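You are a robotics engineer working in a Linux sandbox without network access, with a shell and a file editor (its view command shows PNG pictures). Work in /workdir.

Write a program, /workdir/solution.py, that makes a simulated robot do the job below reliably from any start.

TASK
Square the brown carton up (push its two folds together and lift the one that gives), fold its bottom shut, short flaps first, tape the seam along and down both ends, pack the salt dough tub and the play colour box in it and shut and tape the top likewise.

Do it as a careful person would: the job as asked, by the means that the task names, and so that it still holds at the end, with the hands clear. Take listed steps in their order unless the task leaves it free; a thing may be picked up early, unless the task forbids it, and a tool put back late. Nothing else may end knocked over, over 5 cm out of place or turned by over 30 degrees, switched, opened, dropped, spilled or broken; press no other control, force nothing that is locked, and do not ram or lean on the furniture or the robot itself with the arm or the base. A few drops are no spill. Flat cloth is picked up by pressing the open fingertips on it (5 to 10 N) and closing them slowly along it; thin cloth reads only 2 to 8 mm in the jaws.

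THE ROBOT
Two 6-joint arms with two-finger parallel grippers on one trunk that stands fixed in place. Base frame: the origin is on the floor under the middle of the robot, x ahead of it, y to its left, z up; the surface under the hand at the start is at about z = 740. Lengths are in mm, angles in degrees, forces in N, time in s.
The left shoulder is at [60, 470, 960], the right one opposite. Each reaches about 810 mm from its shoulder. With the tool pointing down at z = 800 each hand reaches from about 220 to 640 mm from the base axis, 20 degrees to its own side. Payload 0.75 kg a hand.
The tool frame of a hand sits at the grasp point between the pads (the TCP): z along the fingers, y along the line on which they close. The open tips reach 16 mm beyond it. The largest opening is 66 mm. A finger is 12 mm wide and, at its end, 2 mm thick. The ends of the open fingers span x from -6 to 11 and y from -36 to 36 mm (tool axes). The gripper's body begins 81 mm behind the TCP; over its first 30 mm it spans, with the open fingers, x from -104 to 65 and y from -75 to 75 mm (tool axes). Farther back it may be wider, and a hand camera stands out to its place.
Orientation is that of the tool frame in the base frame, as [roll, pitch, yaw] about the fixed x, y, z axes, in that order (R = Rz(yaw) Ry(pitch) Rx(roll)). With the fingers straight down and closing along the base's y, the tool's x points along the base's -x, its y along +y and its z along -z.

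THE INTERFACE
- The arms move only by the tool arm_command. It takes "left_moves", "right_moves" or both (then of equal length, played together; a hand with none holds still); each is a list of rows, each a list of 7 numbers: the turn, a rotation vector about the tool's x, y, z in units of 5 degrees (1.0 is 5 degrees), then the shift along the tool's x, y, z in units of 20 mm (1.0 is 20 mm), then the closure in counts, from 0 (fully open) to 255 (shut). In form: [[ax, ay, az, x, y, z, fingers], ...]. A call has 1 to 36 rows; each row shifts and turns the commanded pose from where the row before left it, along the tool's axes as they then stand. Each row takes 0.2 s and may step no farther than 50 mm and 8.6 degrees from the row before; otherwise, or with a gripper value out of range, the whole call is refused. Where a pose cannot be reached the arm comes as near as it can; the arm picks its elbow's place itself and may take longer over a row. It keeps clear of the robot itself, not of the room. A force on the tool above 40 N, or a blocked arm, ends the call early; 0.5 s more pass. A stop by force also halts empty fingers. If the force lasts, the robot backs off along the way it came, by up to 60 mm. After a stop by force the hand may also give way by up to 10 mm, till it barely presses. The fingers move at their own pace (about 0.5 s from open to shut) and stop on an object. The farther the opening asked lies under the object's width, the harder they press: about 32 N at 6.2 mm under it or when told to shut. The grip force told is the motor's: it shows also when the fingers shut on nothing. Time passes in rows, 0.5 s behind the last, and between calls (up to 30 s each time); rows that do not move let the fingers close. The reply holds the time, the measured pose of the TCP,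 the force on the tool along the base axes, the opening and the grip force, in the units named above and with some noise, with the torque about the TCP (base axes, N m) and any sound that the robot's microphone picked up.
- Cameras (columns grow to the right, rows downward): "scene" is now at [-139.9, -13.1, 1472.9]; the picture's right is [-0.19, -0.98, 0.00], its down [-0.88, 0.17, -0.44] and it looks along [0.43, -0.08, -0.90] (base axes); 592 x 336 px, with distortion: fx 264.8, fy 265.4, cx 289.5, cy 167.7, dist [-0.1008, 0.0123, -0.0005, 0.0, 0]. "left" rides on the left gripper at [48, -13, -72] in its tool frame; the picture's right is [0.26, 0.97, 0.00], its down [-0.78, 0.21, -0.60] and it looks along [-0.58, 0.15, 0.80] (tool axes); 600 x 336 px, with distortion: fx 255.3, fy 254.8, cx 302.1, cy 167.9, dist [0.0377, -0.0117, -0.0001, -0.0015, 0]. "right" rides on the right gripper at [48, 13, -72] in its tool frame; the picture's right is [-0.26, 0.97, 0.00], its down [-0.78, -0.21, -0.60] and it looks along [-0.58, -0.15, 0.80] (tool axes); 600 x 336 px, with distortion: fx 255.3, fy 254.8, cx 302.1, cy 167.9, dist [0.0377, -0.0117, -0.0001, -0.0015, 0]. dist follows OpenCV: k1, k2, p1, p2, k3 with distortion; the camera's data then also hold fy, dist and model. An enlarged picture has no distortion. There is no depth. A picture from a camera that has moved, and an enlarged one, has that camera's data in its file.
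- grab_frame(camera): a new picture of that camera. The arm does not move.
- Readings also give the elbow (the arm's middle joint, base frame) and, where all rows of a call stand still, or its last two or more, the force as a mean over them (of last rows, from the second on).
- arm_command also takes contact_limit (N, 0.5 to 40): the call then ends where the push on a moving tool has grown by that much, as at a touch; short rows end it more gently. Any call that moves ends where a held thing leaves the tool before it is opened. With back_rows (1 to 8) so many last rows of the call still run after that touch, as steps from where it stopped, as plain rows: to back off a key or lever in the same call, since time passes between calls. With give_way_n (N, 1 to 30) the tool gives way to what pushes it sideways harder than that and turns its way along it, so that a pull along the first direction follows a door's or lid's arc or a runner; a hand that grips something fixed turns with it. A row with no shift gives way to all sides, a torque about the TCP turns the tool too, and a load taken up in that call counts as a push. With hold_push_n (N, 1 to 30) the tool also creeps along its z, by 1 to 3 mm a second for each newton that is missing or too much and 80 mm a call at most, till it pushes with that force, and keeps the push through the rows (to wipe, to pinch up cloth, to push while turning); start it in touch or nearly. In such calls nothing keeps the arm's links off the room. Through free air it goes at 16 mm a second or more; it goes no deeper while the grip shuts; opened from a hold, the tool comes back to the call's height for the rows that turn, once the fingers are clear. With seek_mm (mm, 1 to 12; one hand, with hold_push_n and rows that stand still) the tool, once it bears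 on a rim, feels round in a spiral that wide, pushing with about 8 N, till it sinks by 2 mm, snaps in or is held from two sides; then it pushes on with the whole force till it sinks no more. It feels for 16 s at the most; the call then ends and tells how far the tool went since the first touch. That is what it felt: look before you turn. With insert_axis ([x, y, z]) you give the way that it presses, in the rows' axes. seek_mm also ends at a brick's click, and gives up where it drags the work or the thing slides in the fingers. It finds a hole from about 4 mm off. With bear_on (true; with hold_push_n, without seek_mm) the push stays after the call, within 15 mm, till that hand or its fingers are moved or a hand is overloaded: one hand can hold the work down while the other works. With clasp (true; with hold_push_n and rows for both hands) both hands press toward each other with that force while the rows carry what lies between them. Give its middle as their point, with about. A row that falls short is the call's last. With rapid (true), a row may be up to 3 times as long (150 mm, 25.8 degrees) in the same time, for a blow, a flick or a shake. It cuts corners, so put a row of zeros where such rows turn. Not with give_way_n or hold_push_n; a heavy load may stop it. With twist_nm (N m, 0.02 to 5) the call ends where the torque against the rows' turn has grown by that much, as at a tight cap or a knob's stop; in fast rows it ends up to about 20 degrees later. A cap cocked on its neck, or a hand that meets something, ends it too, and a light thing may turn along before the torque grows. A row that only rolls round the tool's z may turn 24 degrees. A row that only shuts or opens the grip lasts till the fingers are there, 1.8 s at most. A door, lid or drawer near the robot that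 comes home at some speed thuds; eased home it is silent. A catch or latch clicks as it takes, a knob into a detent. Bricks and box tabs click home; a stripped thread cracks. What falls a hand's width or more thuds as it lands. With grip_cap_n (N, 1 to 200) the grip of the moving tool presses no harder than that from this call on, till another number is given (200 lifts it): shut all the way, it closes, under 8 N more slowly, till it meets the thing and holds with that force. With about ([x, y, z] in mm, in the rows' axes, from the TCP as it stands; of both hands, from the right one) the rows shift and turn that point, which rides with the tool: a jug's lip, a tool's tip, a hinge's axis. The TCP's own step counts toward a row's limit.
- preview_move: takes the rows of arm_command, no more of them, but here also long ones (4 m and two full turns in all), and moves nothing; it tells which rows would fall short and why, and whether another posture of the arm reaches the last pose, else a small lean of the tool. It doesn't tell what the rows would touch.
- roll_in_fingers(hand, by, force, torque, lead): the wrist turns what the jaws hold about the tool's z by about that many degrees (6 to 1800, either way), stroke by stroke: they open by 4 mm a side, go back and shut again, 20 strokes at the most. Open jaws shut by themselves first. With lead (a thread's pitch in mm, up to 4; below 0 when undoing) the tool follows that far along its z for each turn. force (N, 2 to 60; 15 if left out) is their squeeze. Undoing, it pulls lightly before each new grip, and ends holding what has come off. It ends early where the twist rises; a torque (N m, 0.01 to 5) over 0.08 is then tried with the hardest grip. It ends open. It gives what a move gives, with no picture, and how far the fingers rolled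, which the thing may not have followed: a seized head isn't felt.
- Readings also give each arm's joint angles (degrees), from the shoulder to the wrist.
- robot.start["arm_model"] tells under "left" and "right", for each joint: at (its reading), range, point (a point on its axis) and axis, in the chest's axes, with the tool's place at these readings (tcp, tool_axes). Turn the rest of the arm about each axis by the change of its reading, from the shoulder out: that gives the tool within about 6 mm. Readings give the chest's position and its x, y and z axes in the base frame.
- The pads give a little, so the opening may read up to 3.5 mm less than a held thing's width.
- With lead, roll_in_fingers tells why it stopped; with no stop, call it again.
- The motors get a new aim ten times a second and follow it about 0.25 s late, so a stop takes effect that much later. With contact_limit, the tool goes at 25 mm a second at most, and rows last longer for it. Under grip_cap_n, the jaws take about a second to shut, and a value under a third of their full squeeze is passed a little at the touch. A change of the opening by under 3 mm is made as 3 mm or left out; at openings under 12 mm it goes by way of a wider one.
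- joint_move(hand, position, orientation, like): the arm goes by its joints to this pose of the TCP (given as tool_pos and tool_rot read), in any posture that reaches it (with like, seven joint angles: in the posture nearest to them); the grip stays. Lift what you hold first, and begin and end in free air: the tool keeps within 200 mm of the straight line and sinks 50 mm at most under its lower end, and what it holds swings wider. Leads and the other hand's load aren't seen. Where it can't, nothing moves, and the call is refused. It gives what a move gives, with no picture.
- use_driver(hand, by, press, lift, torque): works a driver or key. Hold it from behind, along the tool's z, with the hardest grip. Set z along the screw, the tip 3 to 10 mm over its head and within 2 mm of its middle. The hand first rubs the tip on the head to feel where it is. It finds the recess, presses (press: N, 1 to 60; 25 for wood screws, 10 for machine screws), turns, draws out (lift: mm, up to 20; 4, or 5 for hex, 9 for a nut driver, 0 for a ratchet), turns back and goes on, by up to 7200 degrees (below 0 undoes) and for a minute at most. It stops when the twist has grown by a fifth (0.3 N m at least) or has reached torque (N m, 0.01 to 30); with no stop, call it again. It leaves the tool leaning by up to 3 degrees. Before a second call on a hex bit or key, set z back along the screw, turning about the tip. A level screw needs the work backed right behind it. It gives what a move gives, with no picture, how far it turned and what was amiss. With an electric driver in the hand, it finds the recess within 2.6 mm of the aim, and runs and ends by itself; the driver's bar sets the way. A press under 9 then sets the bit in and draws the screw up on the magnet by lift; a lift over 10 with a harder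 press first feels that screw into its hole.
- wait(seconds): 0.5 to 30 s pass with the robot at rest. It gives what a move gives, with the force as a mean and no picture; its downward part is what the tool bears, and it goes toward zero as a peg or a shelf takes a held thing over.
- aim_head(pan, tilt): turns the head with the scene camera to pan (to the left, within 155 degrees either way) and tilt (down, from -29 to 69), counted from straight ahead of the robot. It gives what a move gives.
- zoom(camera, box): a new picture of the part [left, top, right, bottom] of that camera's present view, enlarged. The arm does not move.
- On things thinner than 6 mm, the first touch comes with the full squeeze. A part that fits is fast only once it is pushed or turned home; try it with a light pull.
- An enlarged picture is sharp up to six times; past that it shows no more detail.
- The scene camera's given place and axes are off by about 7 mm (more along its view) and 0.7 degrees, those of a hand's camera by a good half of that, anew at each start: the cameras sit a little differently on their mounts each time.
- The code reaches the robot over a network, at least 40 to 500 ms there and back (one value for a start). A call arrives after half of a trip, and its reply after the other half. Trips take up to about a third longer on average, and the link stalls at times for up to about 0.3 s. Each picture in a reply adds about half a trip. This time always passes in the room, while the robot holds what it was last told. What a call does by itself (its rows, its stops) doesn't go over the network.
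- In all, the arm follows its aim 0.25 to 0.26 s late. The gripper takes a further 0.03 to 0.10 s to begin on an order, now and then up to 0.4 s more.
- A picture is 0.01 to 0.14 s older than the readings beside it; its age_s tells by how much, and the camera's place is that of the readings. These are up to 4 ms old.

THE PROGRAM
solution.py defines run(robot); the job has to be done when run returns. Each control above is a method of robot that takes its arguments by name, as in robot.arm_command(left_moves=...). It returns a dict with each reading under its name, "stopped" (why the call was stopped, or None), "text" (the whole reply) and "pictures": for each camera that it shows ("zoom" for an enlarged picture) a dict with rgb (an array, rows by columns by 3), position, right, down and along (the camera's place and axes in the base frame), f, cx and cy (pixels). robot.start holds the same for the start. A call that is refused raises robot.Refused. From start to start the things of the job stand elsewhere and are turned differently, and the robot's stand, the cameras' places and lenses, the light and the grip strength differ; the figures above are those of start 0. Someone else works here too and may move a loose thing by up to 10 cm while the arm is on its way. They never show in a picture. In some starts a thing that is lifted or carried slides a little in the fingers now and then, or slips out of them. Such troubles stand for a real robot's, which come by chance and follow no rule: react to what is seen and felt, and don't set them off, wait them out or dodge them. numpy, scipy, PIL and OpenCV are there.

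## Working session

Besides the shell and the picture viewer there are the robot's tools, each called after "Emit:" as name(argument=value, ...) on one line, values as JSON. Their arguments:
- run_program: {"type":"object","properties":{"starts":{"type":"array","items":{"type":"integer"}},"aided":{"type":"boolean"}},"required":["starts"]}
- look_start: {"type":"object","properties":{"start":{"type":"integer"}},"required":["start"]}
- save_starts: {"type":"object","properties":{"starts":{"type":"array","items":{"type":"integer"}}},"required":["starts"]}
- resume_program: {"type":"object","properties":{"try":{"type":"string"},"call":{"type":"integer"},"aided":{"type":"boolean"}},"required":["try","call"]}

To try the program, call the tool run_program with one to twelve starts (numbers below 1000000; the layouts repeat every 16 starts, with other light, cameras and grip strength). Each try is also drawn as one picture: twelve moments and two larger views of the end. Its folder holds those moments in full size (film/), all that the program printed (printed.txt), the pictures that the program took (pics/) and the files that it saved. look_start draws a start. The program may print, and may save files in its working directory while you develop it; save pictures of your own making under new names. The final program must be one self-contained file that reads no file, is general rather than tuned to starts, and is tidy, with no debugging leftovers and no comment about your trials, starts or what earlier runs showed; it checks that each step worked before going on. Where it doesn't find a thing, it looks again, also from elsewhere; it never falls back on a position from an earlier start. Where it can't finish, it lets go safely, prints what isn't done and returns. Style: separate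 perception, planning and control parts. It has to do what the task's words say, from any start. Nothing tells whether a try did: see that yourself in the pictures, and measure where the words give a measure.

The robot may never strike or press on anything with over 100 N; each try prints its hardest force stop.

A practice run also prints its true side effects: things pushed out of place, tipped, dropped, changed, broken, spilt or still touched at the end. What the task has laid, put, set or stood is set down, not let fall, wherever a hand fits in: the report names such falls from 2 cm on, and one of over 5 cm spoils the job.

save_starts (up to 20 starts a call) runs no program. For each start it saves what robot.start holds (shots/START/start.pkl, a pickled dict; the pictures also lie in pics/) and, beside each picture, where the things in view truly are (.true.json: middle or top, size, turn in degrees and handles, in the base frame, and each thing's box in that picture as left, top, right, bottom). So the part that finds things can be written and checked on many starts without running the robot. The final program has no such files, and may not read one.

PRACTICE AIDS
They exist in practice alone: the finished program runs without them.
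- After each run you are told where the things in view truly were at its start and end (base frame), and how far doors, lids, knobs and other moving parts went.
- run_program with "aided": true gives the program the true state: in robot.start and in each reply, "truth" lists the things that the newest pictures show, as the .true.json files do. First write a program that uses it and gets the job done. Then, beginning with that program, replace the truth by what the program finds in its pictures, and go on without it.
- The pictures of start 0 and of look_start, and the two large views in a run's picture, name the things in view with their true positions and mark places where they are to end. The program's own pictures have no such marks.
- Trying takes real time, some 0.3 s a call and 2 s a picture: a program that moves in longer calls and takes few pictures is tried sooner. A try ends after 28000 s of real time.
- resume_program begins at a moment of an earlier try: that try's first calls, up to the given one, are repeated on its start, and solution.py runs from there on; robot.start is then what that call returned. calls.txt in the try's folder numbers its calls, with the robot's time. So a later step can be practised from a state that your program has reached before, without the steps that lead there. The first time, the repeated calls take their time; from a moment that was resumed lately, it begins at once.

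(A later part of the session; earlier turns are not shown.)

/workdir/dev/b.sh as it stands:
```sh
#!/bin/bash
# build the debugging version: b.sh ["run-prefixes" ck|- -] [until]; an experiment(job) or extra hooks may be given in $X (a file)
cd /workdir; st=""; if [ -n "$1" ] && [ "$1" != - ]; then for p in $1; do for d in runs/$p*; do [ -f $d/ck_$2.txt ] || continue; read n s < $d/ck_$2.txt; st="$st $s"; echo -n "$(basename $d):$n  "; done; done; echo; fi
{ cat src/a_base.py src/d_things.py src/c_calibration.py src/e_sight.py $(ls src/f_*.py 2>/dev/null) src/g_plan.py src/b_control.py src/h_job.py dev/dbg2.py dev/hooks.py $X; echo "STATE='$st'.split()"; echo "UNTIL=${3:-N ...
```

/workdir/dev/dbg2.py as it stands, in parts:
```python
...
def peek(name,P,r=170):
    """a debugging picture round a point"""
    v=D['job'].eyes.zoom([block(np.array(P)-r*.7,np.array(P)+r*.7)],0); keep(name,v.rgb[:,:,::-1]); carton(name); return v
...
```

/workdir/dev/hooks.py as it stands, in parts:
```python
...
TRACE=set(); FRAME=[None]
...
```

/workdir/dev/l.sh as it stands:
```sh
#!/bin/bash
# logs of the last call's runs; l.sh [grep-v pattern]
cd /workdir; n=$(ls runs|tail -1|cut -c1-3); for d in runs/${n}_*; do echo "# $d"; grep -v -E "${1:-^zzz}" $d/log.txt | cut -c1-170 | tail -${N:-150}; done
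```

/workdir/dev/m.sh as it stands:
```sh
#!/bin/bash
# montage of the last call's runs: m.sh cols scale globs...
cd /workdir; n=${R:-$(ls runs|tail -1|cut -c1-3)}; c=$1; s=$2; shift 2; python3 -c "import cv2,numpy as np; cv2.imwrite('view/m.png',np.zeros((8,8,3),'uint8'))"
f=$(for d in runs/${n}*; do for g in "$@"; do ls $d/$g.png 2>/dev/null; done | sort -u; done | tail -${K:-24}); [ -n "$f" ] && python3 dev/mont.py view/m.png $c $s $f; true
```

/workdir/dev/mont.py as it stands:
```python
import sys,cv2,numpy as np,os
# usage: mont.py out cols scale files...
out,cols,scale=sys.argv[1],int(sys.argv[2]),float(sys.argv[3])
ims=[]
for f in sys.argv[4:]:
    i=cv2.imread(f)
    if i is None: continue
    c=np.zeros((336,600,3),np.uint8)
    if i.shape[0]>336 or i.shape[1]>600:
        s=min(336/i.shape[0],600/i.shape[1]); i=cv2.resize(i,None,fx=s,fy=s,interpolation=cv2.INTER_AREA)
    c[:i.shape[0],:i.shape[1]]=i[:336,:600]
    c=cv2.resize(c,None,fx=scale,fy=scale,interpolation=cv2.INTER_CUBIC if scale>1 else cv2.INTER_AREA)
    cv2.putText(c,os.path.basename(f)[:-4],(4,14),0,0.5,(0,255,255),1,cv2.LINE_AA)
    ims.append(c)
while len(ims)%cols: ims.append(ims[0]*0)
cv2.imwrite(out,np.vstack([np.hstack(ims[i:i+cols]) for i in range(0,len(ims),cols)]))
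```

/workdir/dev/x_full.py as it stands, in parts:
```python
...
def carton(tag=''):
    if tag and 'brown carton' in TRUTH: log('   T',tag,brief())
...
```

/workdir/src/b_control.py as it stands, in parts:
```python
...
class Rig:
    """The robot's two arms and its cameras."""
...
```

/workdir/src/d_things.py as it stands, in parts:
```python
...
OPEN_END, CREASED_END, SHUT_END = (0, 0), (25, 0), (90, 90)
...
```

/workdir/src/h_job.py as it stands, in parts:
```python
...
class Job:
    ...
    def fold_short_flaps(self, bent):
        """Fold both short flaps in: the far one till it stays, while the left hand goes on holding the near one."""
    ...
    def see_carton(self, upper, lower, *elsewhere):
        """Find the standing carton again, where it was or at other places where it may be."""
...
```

```bash
cd /workdir && for s in 5 6; do echo "# $s"; grep -v -E 'heard: rip|see [tbc].* err|^   T  ' runs/126_start$s/log.txt | cut -c1-165 | sed -n '/ck 5/,$p' | head -48; done
```

```text
# 5
== ck 5 call 200 t=278
   212 fit carton [ 354.  -113.8  136.1    5.9] ('true', array([ 350.7, -114.3,  859. ,  135. ]))
== ck 6 call 213 t=305
   238 fit carton [ 346.  -116.4  135.8    6.7] ('true', array([ 343.6, -115.2,  859. ,  134. ]))
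   T short [ 341 -119  859  132]  t90
   held z [69.6  9.1 53.2]
== ck 7 call 282 t=414
   283 fit carton [ 345.8 -119.2  140.2    3.3] ('true', array([ 347.9, -121.5,  859. ,  137. ]))
   284 see gun S [ 494.1 -512.2   -3.8]  err [ 7.1  0.8 -0.8]
   286 see gun H [ 493.6 -512.5   -2.7]  err [6.6 0.5 0.3]
   ! 295 show_gun:1768 right hand out of reach, approached as far as the arm can: row 7 (row 7: joint 6 at its end (1 is at the shoulder); short by 16.0 
   held tip[-45. -18.  -5.] beta 47 play -0 twist -0
   G true tip[-44. -18.  -6.] beta 46 play 1 twist -1 op 21.8 q [  9.  -4.  95.  -1.  88. -41.]
   ! 340 roll:1811 heard: snap
   343 lay_tape True [(160, 90)]
   held tip[-46. -18.  -5.] beta 51 play -0 twist -0
   G true tip[-44. -18.  -5.] beta 50 play 1 twist 1 op 21.8 q [  9.  -4.  94.  -0.  88. -42.]
   ! 346 return_gun:1783 stopped in row 11 (right hand): the held thing left the tool; the commanded pose is now the measured one
   346 BACK OFF ('return_gun:1783', ('stopped in row 11 (right hand): the held thing left the tool; the commanded pose is now 
   T back [309 -30 859 124]  t90
   354 fit carton [308.1 -27.  124.8   2.7] ('true', array([309.5, -29.9, 859. , 124. ]))
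   360 fit carton [308.5 -29.3 125.7   3.7] ('true', array([310.5, -29.9, 859. , 124. ]))
   361 see gun S [ 718.8 -722.2  -49.6] NO err [ 290.8 -408.2   -0.6]
   363 see gun S [ 446.8 -298.9  -45.3] NO err [18.8 15.1  3.7]
   locate tape gun none
   366 see gun S [ 447.7 -300.3  -45.5] NO err [19.7 13.7  3.5]
   locate tape gun none
   371 see gun S [ 445.1 -305.3  -48.9] NO err [17.1  8.7  0.1]
   locate tape gun none
   374 see gun S [ 440.3 -299.   -48.5] NO err [12.3 15.   0.5]
   378 see gun H [ 298.1 -196.9  137.4]  err [-129.9  117.1 -173.6]
   381 see gun H [ 294.6 -191.9  131.3]  err [-133.4  122.1 -179.7]
   386 BACK OFF ('check_hold:1411', ('the tape gun is not in the hand',))
   T back [310 -31 859 124]  t90
   392 fit carton [306.7 -24.8 124.7   2.4] ('true', array([308.5, -27.9, 859. , 124. ]))
   398 fit carton [307.  -28.7 125.1   2.4] ('true', array([309.5, -30.9, 859. , 124. ]))
   399 see gun S [ 350.7 -232.6  129.3] NO err [-78.3  81.4 179.3]
   401 see gun S [ 452.4 -302.1  -46.5] NO err [23.4 11.9  3.5]
   403 see gun S [510.8 497.2  45.2] NO err [ 81.8 811.2  95.2]
   405 see gun S [ 451.9 -302.5  -46.4] NO err [22.9 11.5  3.6]
   locate tape gun none
   410 see gun S [ 446.3 -296.9  -47.7] NO err [17.3 17.1  2.3]
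   412 see gun S [510.8 496.5  44.9] NO err [ 81.8 810.5  94.9]
   414 see gun S [ 446.3 -296.9  -47.6] NO err [17.3 17.1  2.4]
   418 see gun H [ 304.4 -189.4  133.2]  err [-124.6  124.6 -176.8]
   421 see gun H [ 298.9 -187.   129. ]  err [-130.1  127.   179. ]
   426 BACK OFF ('check_hold:1411', ('the tape gun is not in the hand',))
   T back [309 -32 859 124]  t90
# 6
== ck 5 call 136 t=205
   153 fit carton [ 367.6 -110.4  136.1    5.6] ('true', array([ 365.6, -112.2,  859. ,  134. ]))
== ck 6 call 154 t=238
   177 fit carton [ 367.1 -114.2  135.6    7.5] ('true', array([ 362.6, -113.2,  859. ,  134. ]))
   T short [ 357 -114  859  134]  t90
   held z [69.6 12.6 52.9]
== ck 7 call 225 t=360
   226 fit carton [ 364.4 -111.5  139.5    5.8] ('true', array([ 361. , -113.7,  859. ,  138. ]))
   227 see gun S [ 541.1 -448.3   -6.1]  err [ 4.1  6.7 -0.1]
   229 see gun H [ 548.5 -453.6   -6.2]  err [11.5  1.4 -0.2]
   ! 235 take_gun:1757 stopped in row 5 (right hand): the held thing left the tool; the commanded pose is now the measured one
   236 BACK OFF ('take_gun:1757', ('stopped in row 5 (right hand): the held thing left the tool; the commanded pose is now the
   T back [ 363 -111  859  138] btf=3 t90
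   244 fit carton [361.1 -79.  127.1   4.6] ('true', array([359. , -77.8, 859. , 126. ]))
   251 fit carton [363.8 -78.2 127.1   3.9] ('true', array([359. , -77.8, 859. , 126. ]))
   252 see gun S [ 544.  -446.2   -7.4]  err [ 5.   6.8 -0.4]
   254 see gun H [ 549.8 -451.5   -7.6]  err [10.8  1.5 -0.6]
   held tip[-48. -18.  -5.] beta 49 play -0 twist -0
   G true tip[-48. -15.  -8.] beta 47 play 1 twist 2 op 21.8 q [  8.  -3.  94.   0.  89. -29.]
   ! 267 roll:1811 heard: thud stopped in row 4 (right hand): the held thing left the tool; the commanded pose is now the measured one
   267 BACK OFF ('roll:1811', ('stopped in row 4 (right hand): the held thing left the tool; the commanded pose is now the mea
   T back [359 -79 859 126] bbf=53 fbf=54 t90
   275 fit carton [360.2 -67.1 122.3   4. ] ('true', array([360.5, -68. , 859. , 121. ]))
   281 fit carton [364.6 -61.4 120.    4.2] ('true', array([365.4, -63.3, 859. , 118. ]))
   282 see gun S [1047.2 -809.9  -43.4] NO err [ 423.2 -445.9  179.6]
   284 see gun S [ 830.1 -477.8  -27.9] NO err [ 206.1 -113.8 -164.9]
   286 see gun S [532.3 567.6  59.3] NO err [-91.7 931.6 -77.7]
   288 see gun S [ 748.3 -430.1  -29.9] NO err [ 124.3  -66.1 -166.9]
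   locate tape gun none
   293 see gun S [ 822.  -512.9  -42. ] NO err [ 198.  -148.9 -179. ]
   295 see gun S [532.4 567.7  59.3] NO err [-91.6 931.7 -77.7]
   297 see gun S [ 839.9 -483.6  -28.2] NO err [ 215.9 -119.6 -165.2]
   301 see gun H [ 388.5  277.6 -129.1] NO err [-235.5  641.6   93.9]
   locate tape gun none
   304 see gun S [532.5 567.5  59.2] NO err [-91.5 931.5 -77.8]
   locate tape gun none
CRASH Failed('the tape gun is not to be seen') [('<lambda>', 2011), ('tape', 1909), ('persist', 1291), ('attempt', 1904), ('take_gun', 1753), ('grip_gun', 1733), ('f
   T crash [365 -63 859 118] fbf=81 t90
```

```bash
cd /workdir && grep -v -E 'heard: rip|^   T  ' runs/126_start3/log.txt | cut -c1-150 | sed -n '1,14p;/ck 7/,/ck 8/p;/ck 12/,$p'; echo; grep -v -E 'heard: rip|see .* err|fit carton|^   T  ' runs/126_start4/log.txt | cut -c1-150
```

```text
== ck 1 call 43 t=73
   45 see carton S [ 462.6 -114.9   13.2]  err [-3.4 -1.9  0.2]
   47 see gun S [ 455.5 -440.8   -4.1]  err [-2.5  2.2 -1.1]
   49 see tub S [433.8  92.8   0. ]  err [ 0.8 -3.2  0. ]
   51 see box S [477.3 194.6  18.1]  err [-1.7 -5.4 -0.9]
stations [400.  -71.5] [ 350. -115.] [345.  30.] edge 232.0
== ck 2 call 58 t=83
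   59 see tub S [433.3  92.4   0. ]  err [ 0.3 -3.6  0. ]
   61 see tub H [435.9  93.9   0. ]  err [ 2.9 -2.1  0. ]
   64 BACK OFF ('check_hold:1411', ('the salt dough tub is not in the hand',))
   T back [ 466 -113   13] bw=178 t0
   70 see tub S [ 592.4 -107.3    0. ] NO err [ 202.4 -258.3    0. ]
   72 see tub S [390.9 147.6   0. ]  err [ 0.9 -3.4  0. ]
   74 see tub H [392.6 148.1   0. ]  err [ 2.6 -2.9  0. ]
== ck 7 call 244 t=386
   245 fit carton [ 325.8 -120.2  141.5    6.1] ('true', array([ 331.9, -118.5,  859. ,  137. ]))
   246 see gun S [ 455.8 -440.7   -4.3]  err [-2.2  2.3 -1.3]
   248 see gun H [ 460.6 -446.8   -4.5]  err [ 2.6 -3.8 -1.5]
   held tip[-52. -18.  -5.] beta 48 play -0 twist -0
   G true tip[-44. -17.  -3.] beta 46 play 0 twist 0 op 21.7 q [  9.  -3.  94.   0.  89. -43.]
   ! 286 roll:1811 heard: snap
   310 lay_tape False [(0, 60)]
   ! 311 show_gun:1772 heard: snap
   held tip[-57. -18.  -6.] beta 61 play -0 twist -0
   G true tip[-50. -17.  -2.] beta 59 play 0 twist -3 op 21.7 q [  8.  -3.  94.   0.  89. -43.]
   321 fit carton [ 312.6 -121.1  127.9    2.2] ('true', array([ 316. , -120.8,  859. ,  126. ]))
   322 fit carton [ 312.  -120.6  127.6    2.7] ('true', array([ 316. , -120.8,  859. ,  126. ]))
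   328 fit carton [ 304.3 -123.1  132.     4.2] ('true', array([ 310.5, -121.8,  859. ,  128. ]))
   329 see gun S [ 455.1 -442.1   -9.9]  err [-1.9  1.9 -0.9]
   331 see gun H [ 460.3 -448.    -9.9]  err [ 3.3 -4.  -0.9]
   held tip[-50. -18.  -5.] beta 50 play -0 twist -0
   G true tip[-43. -16.  -4.] beta 47 play 0 twist -2 op 21.7 q [  8.  -3.  93.   0.  89. -34.]
   394 lay_tape True []
   ! 395 show_gun:1772 heard: snap
   held tip[-54. -18.  -5.] beta 63 play -0 twist -0
   G true tip[-49. -17.  -4.] beta 61 play 1 twist 1 op 21.7 q [  8.  -3.  94.   0.  89. -34.]
   405 fit carton [ 295.2 -105.9  126.7    4.2] ('true', array([ 299. , -104.8,  859. ,  126. ]))
   406 taped True
   T taped [ 299 -105  859  126]  t90
   407 see gun S [ 457.2 -441.1   -9.9]  err [-1.8  1.9 -0.9]
== ck 8 call 408 t=705
== ck 12 call 598 t=998
   599 fit carton [ 344.  -109.   137.8    4.2] ('true', array([ 351.3, -107.7,  790. ,  135. ]))
   T short [ 369 -130  790  135] ltf=7 rtf=74 t90
   held z [77.7 -3.9 27.3]
   642 BACK OFF ('check_hold:1411', ('the salt dough tub is not in the hand',))
   T back [ 401 -106  790  131] ltf=7 rtf=74 t90
   647 fit carton None ('true', array([ 400.8, -106.1,  790. ,  131. ]))
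CRASH Failed('the carton is not to be seen standing') [('<lambda>', 2014), ('fold_flaps', 1727), ('persist', 1291), ('attempt', 1723), ('see_carton', 
   T crash [ 401 -106  790  131] ltf=7 rtf=74 t90

== ck 1 call 43 t=64
stations [393.    9.3] [ 350. -115.] [345.  30.] edge 216.0
== ck 2 call 58 t=70
== ck 3 call 76 t=97
== ck 4 call 127 t=191
   128 fit tube [399.1   7.4  -0.7 -10. ] ('true', array([407.,   0.,  -3.]))
   152 lift_fold 2 6 -> up
   169 fit tube [400.4   9.6  -1.3  92. ] ('true', array([407.,   5.,  -1.]))
== ck 5 call 170 t=255
== ck 6 call 182 t=281
   T short [ 338 -122  859  131]  t90
   held z [69.  12.5 52.6]
== ck 7 call 253 t=392
   held tip[-50. -18.  -5.] beta 49 play -0 twist -0
   G true tip[-50. -21. -10.] beta 47 play 1 twist 1 op 21.8 q [  8.  -3.  94.   0.  89. -42.]
   ! 315 roll:1811 heard: snap
   318 lay_tape True [(160, 90)]
   held tip[-53. -18.  -5.] beta 56 play -0 twist -0
   G true tip[-52. -21. -10.] beta 53 play 2 twist -2 op 21.8 q [  8.  -3.  94.   0.  89. -42.]
   330 taped True
   T taped [ 338 -117  859  135]  t90
== ck 8 call 332 t=533
   383 taped False
   T taped [357 -70 790  92]  t90
== ck 9 call 385 t=609
   432 inside True (array([ 41.8, -23.7, -11. ]), 0)
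== ck 10 call 433 t=675
   458 inside True (array([-10.7,  -5.3, -20. ]), 4)
== ck 11 call 459 t=715
== ck 12 call 517 t=796
   T short [ 351 -113  790  131] ltf=86 t90
   held z [70.  10.2 52. ]
== ck 13 call 562 t=860
   held tip[-53. -18.  -5.] beta 47 play -0 twist -0
   G true tip[-54. -21.  -9.] beta 46 play 1 twist 3 op 21.8 q [  8.  -3.  94.   0.  89. -40.]
   ! 585 roll:1811 heard: snap, rip
   ! 617 roll:1811 heard: snap
   621 lay_tape True [(-114, 30), (150, 25)]
   held tip[-56. -18.  -5.] beta 55 play -0 twist -0
   G true tip[-56. -21.  -8.] beta 52 play 2 twist 2 op 21.8 q [  8.  -3.  94.   0.  89. -40.]
   633 taped False
   T taped [ 347 -111  790  132]  t90
   held tip[-54. -18.  -5.] beta 48 play -0 twist -0
   G true tip[-54. -21. -11.] beta 46 play 2 twist -1 op 21.8 q [  8.  -3.  93.   0.  89. -39.]
   ! 662 roll:1811 heard: snap, rip
   ! 691 roll:1811 heard: snap, rip
   ! 694 roll:1811 heard: snap
   697 lay_tape True [(-114, 30), (93, 5), (160, 90)]
   held tip[-56. -18.  -6.] beta 57 play -0 twist -0
   G true tip[-55. -22. -10.] beta 55 play 2 twist 1 op 21.8 q [  8.  -2.  93.   0.  89. -39.]
   709 taped True
   T taped [ 348 -113  790  132]  t90
== ck 14 call 711 t=1136
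DONE 1136.4
```

View /workdir/runs/126_start6/film.png

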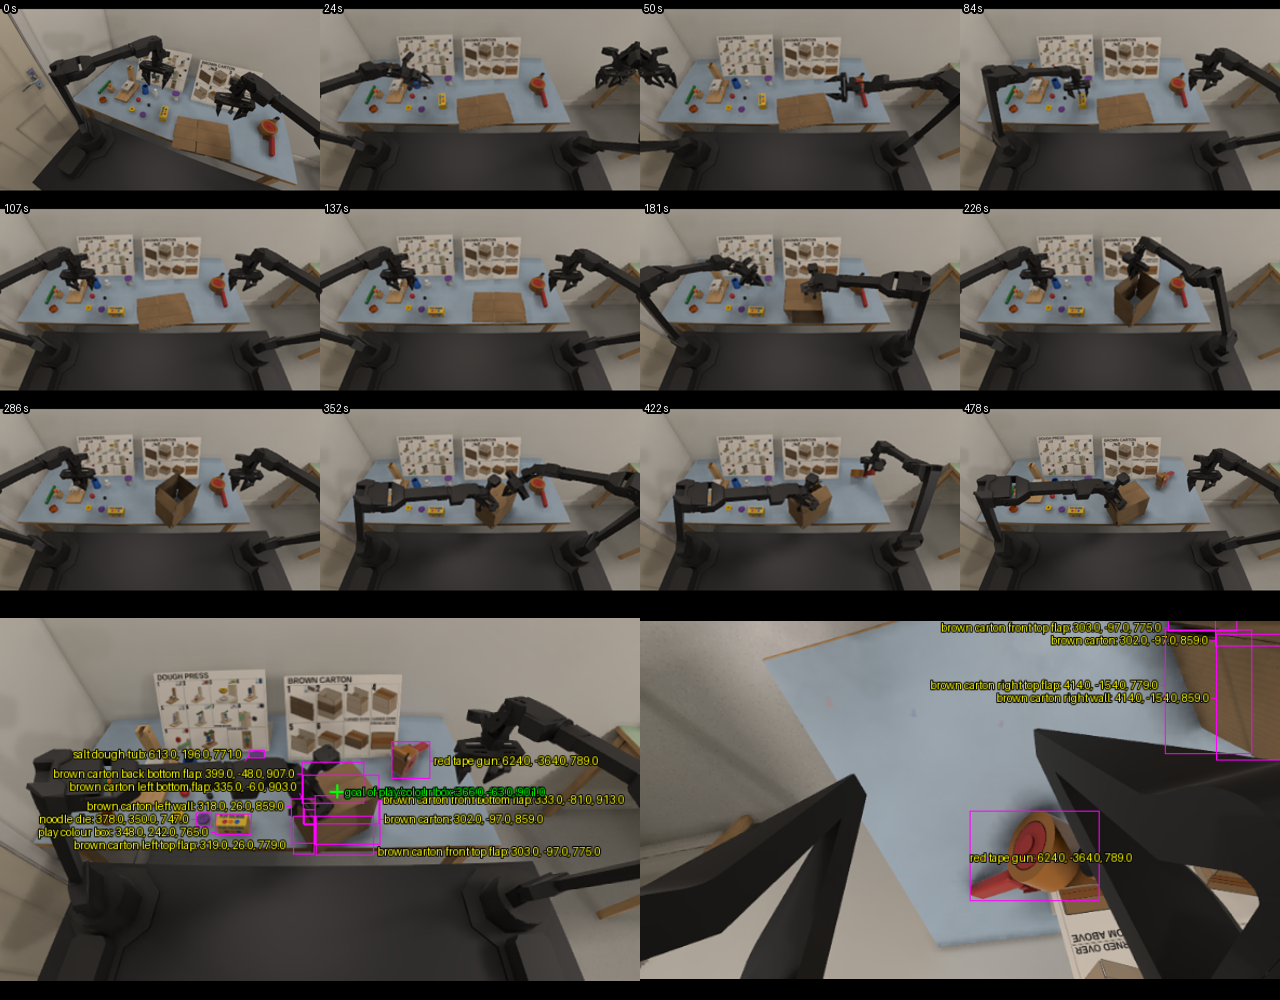

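```bash
cd /workdir
cp dev/x_full.py /tmp/x1.py && cat >> /tmp/x1.py <<'EOF'
def experiment(job):
    TRACE.update(['fold_short_flaps','crease_short_flaps'])
    job.see_carton(OPEN_END,SHUT_END); FRAME[0]=job.carton
    p=Rig.play
    def pp(self,m,**k):
        r=p(self,m,**k)
        if D.get('pk',1): peek('f',job.carton.p)
        return r
    Rig.play=pp
    job.fold_short_flaps(0)
EOF
X=/tmp/x1.py dev/b.sh "126_start3" 12
```

```text
126_start3:598  
```

Emit:
resume_program(try="126_start3", call=598, aided=true)

```text
start 3: the program ran to its end; ended at 1035 s after 37 calls; force stops 0; side effects: parcel left top is still touched; picture: runs/127_start3/film.png
truly, at the start (base frame, mm): salt dough tub middle [433.0, 96.0, 771.0], turned 100.0 degrees; brown carton inside top [425.0, -122.0, 813.0], turned -77.0 degrees; play colour box middle [479.0, 200.0, 765.0], turned 19.0 degrees; pivot pin middle [443.0, 695.0, 780.0], turned 90.0 degrees; pin block middle [443.0, 695.0, 762.0], turned -90.0 degrees; catch dish middle [328.0, 690.0, 751.0], turned 90.0 degrees; brown carton left bottom flap middle [381.0, -102.0, 748.0], turned to 0.0 degrees (shut 90.0, open 0.0); brown carton front bottom flap middle [384.0, -132.0, 742.0], turned to 0.0 degrees (shut 90.0, open 0.0); press lever middle [456.0, 775.0, 756.0], turned -86.0 degrees; brown carton back bottom flap middle [416.0, -268.0, 751.0], turned to 0.0 degrees (shut 90.0, open 0.0); press stand middle [485.0, 565.0, 837.0], turned -90.0 degrees; brown carton left wall middle [459.0, -83.0, 748.0], turned to 2.0 degrees (shut 90.0, open 0.0); brown carton back wall middle [498.0, -249.0, 751.0], turned to 178.0 degrees (shut 90.0, open 0.0); brown carton left top flap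 middle [537.0, -65.0, 748.0], turned to 0.0 degrees (shut 90.0, open 0.0); brown carton front top flap middle [547.0, -94.0, 742.0], turned to 0.0 degrees (shut 90.0, open 0.0); star die middle [338.0, 440.0, 747.0], turned 90.0 degrees
truly, at the end (base frame, mm): brown carton middle [395.0, -51.0, 790.0], turned -44.0 degrees; salt dough tub middle [312.0, -47.0, 779.0], turned 137.0 degrees; play colour box middle [359.0, -99.0, 770.0], turned 44.0 degrees; brown carton left top flap middle [298.0, -57.0, 837.0], turned to 86.0 degrees (shut 90.0, open 0.0); brown carton front top flap middle [395.0, -52.0, 874.0], turned to 1.5 degrees (shut 90.0, open 0.0); brown carton left wall middle [272.0, -32.0, 790.0], turned to 89.8 degrees (shut 90.0, open 0.0); brown carton left bottom flap middle [298.0, -57.0, 745.0], turned to 89.7 degrees (shut 90.0, open 0.0); brown carton right top flap middle [393.0, -149.0, 836.0], turned to 87.3 degrees (shut 90.0, open 0.0); brown carton front bottom flap middle [370.0, -77.0, 742.0], turned to 89.9 degrees (shut 90.0, open 0.0); brown carton back top flap middle [296.0, -155.0, 874.0], turned to -0.1 degrees (shut 90.0, open 0.0); brown carton back wall middle [296.0, -155.0, 790.0], turned to 90.2 degrees (shut 90.0, open 0.0); brown carton right wall middle [419.0, -174.0, 790.0], turned to 89.8 degrees (shut 90.0, open 0.0); brown carton right bottom flap middle [393.0, -149.0, 746.0], turned to 89.7 degrees (shut 90.0, open 0.0); red tape gun middle [459.0, -443.0, 769.0], turned -9.0 degrees; noodle die middle [328.0, 350.0, 747.0], turned 90.0 degrees; carton leaflet middle [771.0, -88.0, 873.0], turned -93.0 degrees
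truly, parts that move: brown carton left bottom flap turns from 90 (shut) to 0 (open) degrees: 0 at the start, -0.5 to 99.4 on the way, 89.7 at the end; brown carton front bottom flap turns from 90 (shut) to 0 (open) degrees: 0 at the start, -2 to 90.4 on the way, 89.9 at the end; brown carton back bottom flap turns from 90 (shut) to 0 (open) degrees: 0 at the start, -10.4 to 90.4 on the way, 89.9 at the end; brown carton left wall turns from 90 (shut) to 0 (open) degrees: 2 at the start, 2 to 135 on the way, 89.8 at the end; brown carton back wall turns from 90 (shut) to 0 (open) degrees: 178 at the start, 45 to 178 on the way, 90.2 at the end; brown carton left top flap turns from 90 (shut) to 0 (open) degrees: 0 at the start, 0 to 96.4 on the way, 86 at the end; brown carton front top flap turns from 90 (shut) to 0 (open) degrees: 0 at the start, -1.1 to 4.5 on the way, 1.5 at the end; brown carton back top flap turns from 90 (shut) to 0 (open) degrees: 0 at the start, -2.3 to 2.2 on the way, -0.1 at the end
```

```bash
cd /workdir && N=80 dev/l.sh '^   ! |^   T f'; K=16 dev/m.sh 4 0.55 '060*_f' '061*_f' '062[0-4]_f'
```

```text
# runs/127_start3
   599 fit carton [ 344.1 -109.1  137.8    4.2] ('true', array([ 351.3, -107.7,  790. ,  135. ]))
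600 :1647 L[131 -54 136] e[-1 1 0] F[7 -5 0] R[-130 -30 143] e[0 0 5] F[6 14 -1] [351 -108 790 135] t90
602 :1648 L[125 -57 80] e[0 -3 -1] F[-1 1 3] R[-121 -29 86] e[2 1 4] F[-1 -2 3] [351 -108 790 135] t90
604 :1649 L[126 -54 81] e[1 1 0] F[5 -4 2] R[-124 -30 81] e[0 0 -1] F[6 12 1] [351 -108 790 135] t90
606 :1649 R[-124 -28 81] e[0 2 -1] F[-1 0 -5] [351 -108 790 135] t90
608 :1649 L[125 -52 81] e[-1 2 0] F[0 2 4] R[-124 -30 83] e[0 0 1] F[-1 -1 -4] [351 -108 790 135] t90
610 :1652 L[106 -56 89] e[-1 -1 0] F[8 -4 1] R[-108 -32 91] e[-3 -2 2] F[-8 -13 -3] [351 -108 790 135] rtf=3 t90
612 :1652 L[92 -56 86] e[0 -1 -1] F[13 -5 2] R[-90 -32 88] e[-1 -2 2] F[-10 -13 0] [345 -103 790 136] ltf=14 rtf=14 t90
614 :1652 L[80 -54 77] e[2 0 -3] F[14 -4 3] R[-82 -32 79] e[-5 -2 1] F[-10 -10 0] [345 -103 790 136] ltf=32 rtf=27 t90
616 :1652 L[69 -54 68] e[0 0 -1] F[11 -3 4] R[-70 -32 71] e[-1 -2 4] F[-6 -10 3] [345 -103 790 136] ltf=52 rtf=47 t90
618 :1652 L[63 -54 58] e[-2 1 2] F[7 -1 8] R[-63 -32 60] e[3 -2 6] F[-3 -8 4] [345 -103 790 136] ltf=70 rtf=65 t90
620 :1652 L[64 -55 48] e[-1 -1 0] F[-4 4 8] R[-60 -33 50] e[6 -3 4] F[1 -2 7] [345 -103 790 136] rtf=80 t90
622 :1654 R[-65 -30 39] e[-1 -6 8] F[0 -10 3] [345 -103 790 136] rtf=98 t90
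624 :1654 R[-72 -24 29] e[-1 -6 10] F[2 -11 2] [345 -103 790 136] rtf=120 t90
626 :1654 R[-81 -21 20] e[-2 -6 9] F[1 -10 0] [345 -103 790 136] rtf=146 t90
629 :1656 L[66 -56 44] e[0 -1 -3] F[1 0 3] R[-65 -17 34] e[0 -2 6] F[1 1 -4] [345 -103 790 136] ltf=96 rtf=108 t90
631 :1657 R[-62 -18 151] e[2 -3 4] F[-1 1 -5] [345 -103 790 136] ltf=96 t90
633 :1658 L[65 -55 49] e[0 -1 1] F[1 -1 -2] [345 -103 790 136] t90
   T short [ 345 -103  790  136] ltf=86 t90
DONE 1034.9
```

View /workdir/view/m.png

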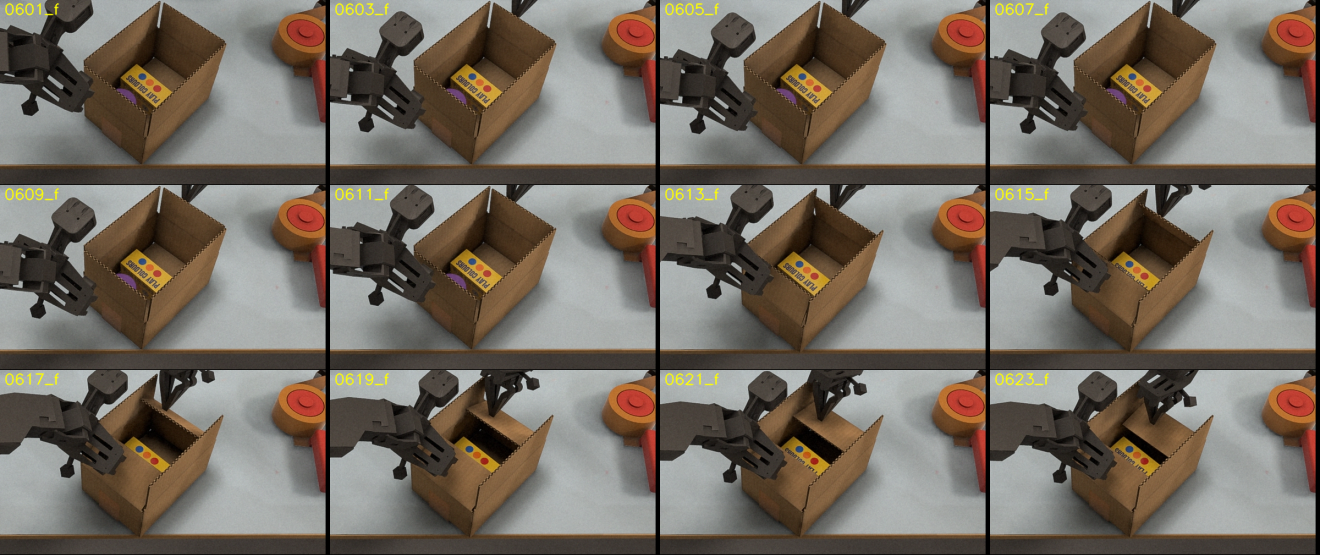

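```bash
cd /workdir && ls && wc -l src/* && cat dev/b.sh dev/final.sh
```

```text
__pycache__
bak
dev
pics
runs
shots
solution.py
src
start0
view
  180 src/a_base.py
  198 src/b_control.py
  140 src/c_calibration.py
   86 src/d_things.py
  287 src/e_sight.py
  373 src/g_plan.py
  750 src/h_job.py
   13 src/z_run.py
 2027 total
#!/bin/bash
# build the debugging version: b.sh ["run-prefixes" ck|- -] [until]; an experiment(job) or extra hooks may be given in $X (a file)
cd /workdir; st=""; if [ -n "$1" ] && [ "$1" != - ]; then for p in $1; do for d in runs/$p*; do [ -f $d/ck_$2.txt ] || continue; read n s < $d/ck_$2.txt; st="$st $s"; echo -n "$(basename $d):$n  "; done; done; echo; fi
{ cat src/a_base.py src/d_things.py src/c_calibration.py src/e_sight.py $(ls src/f_*.py 2>/dev/null) src/g_plan.py src/b_control.py src/h_job.py dev/dbg2.py dev/hooks.py $X; echo "STATE='$st'.split()"; echo "UNTIL=${3:-None}"; } > solution.py; python3 -m pyflakes solution.py 2>/dev/null | grep -v "unable to detect\|redefinition\|imported but"; python3 -m py_compile solution.py
#!/bin/bash
cd /workdir; cat src/a_base.py src/d_things.py src/c_calibration.py src/e_sight.py $(ls src/f_*.py 2>/dev/null) src/g_plan.py src/b_control.py src/h_job.py src/z_run.py > solution.py; python3 -m pyflakes solution.py; python3 -m py_compile solution.py; wc -l solution.py
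```

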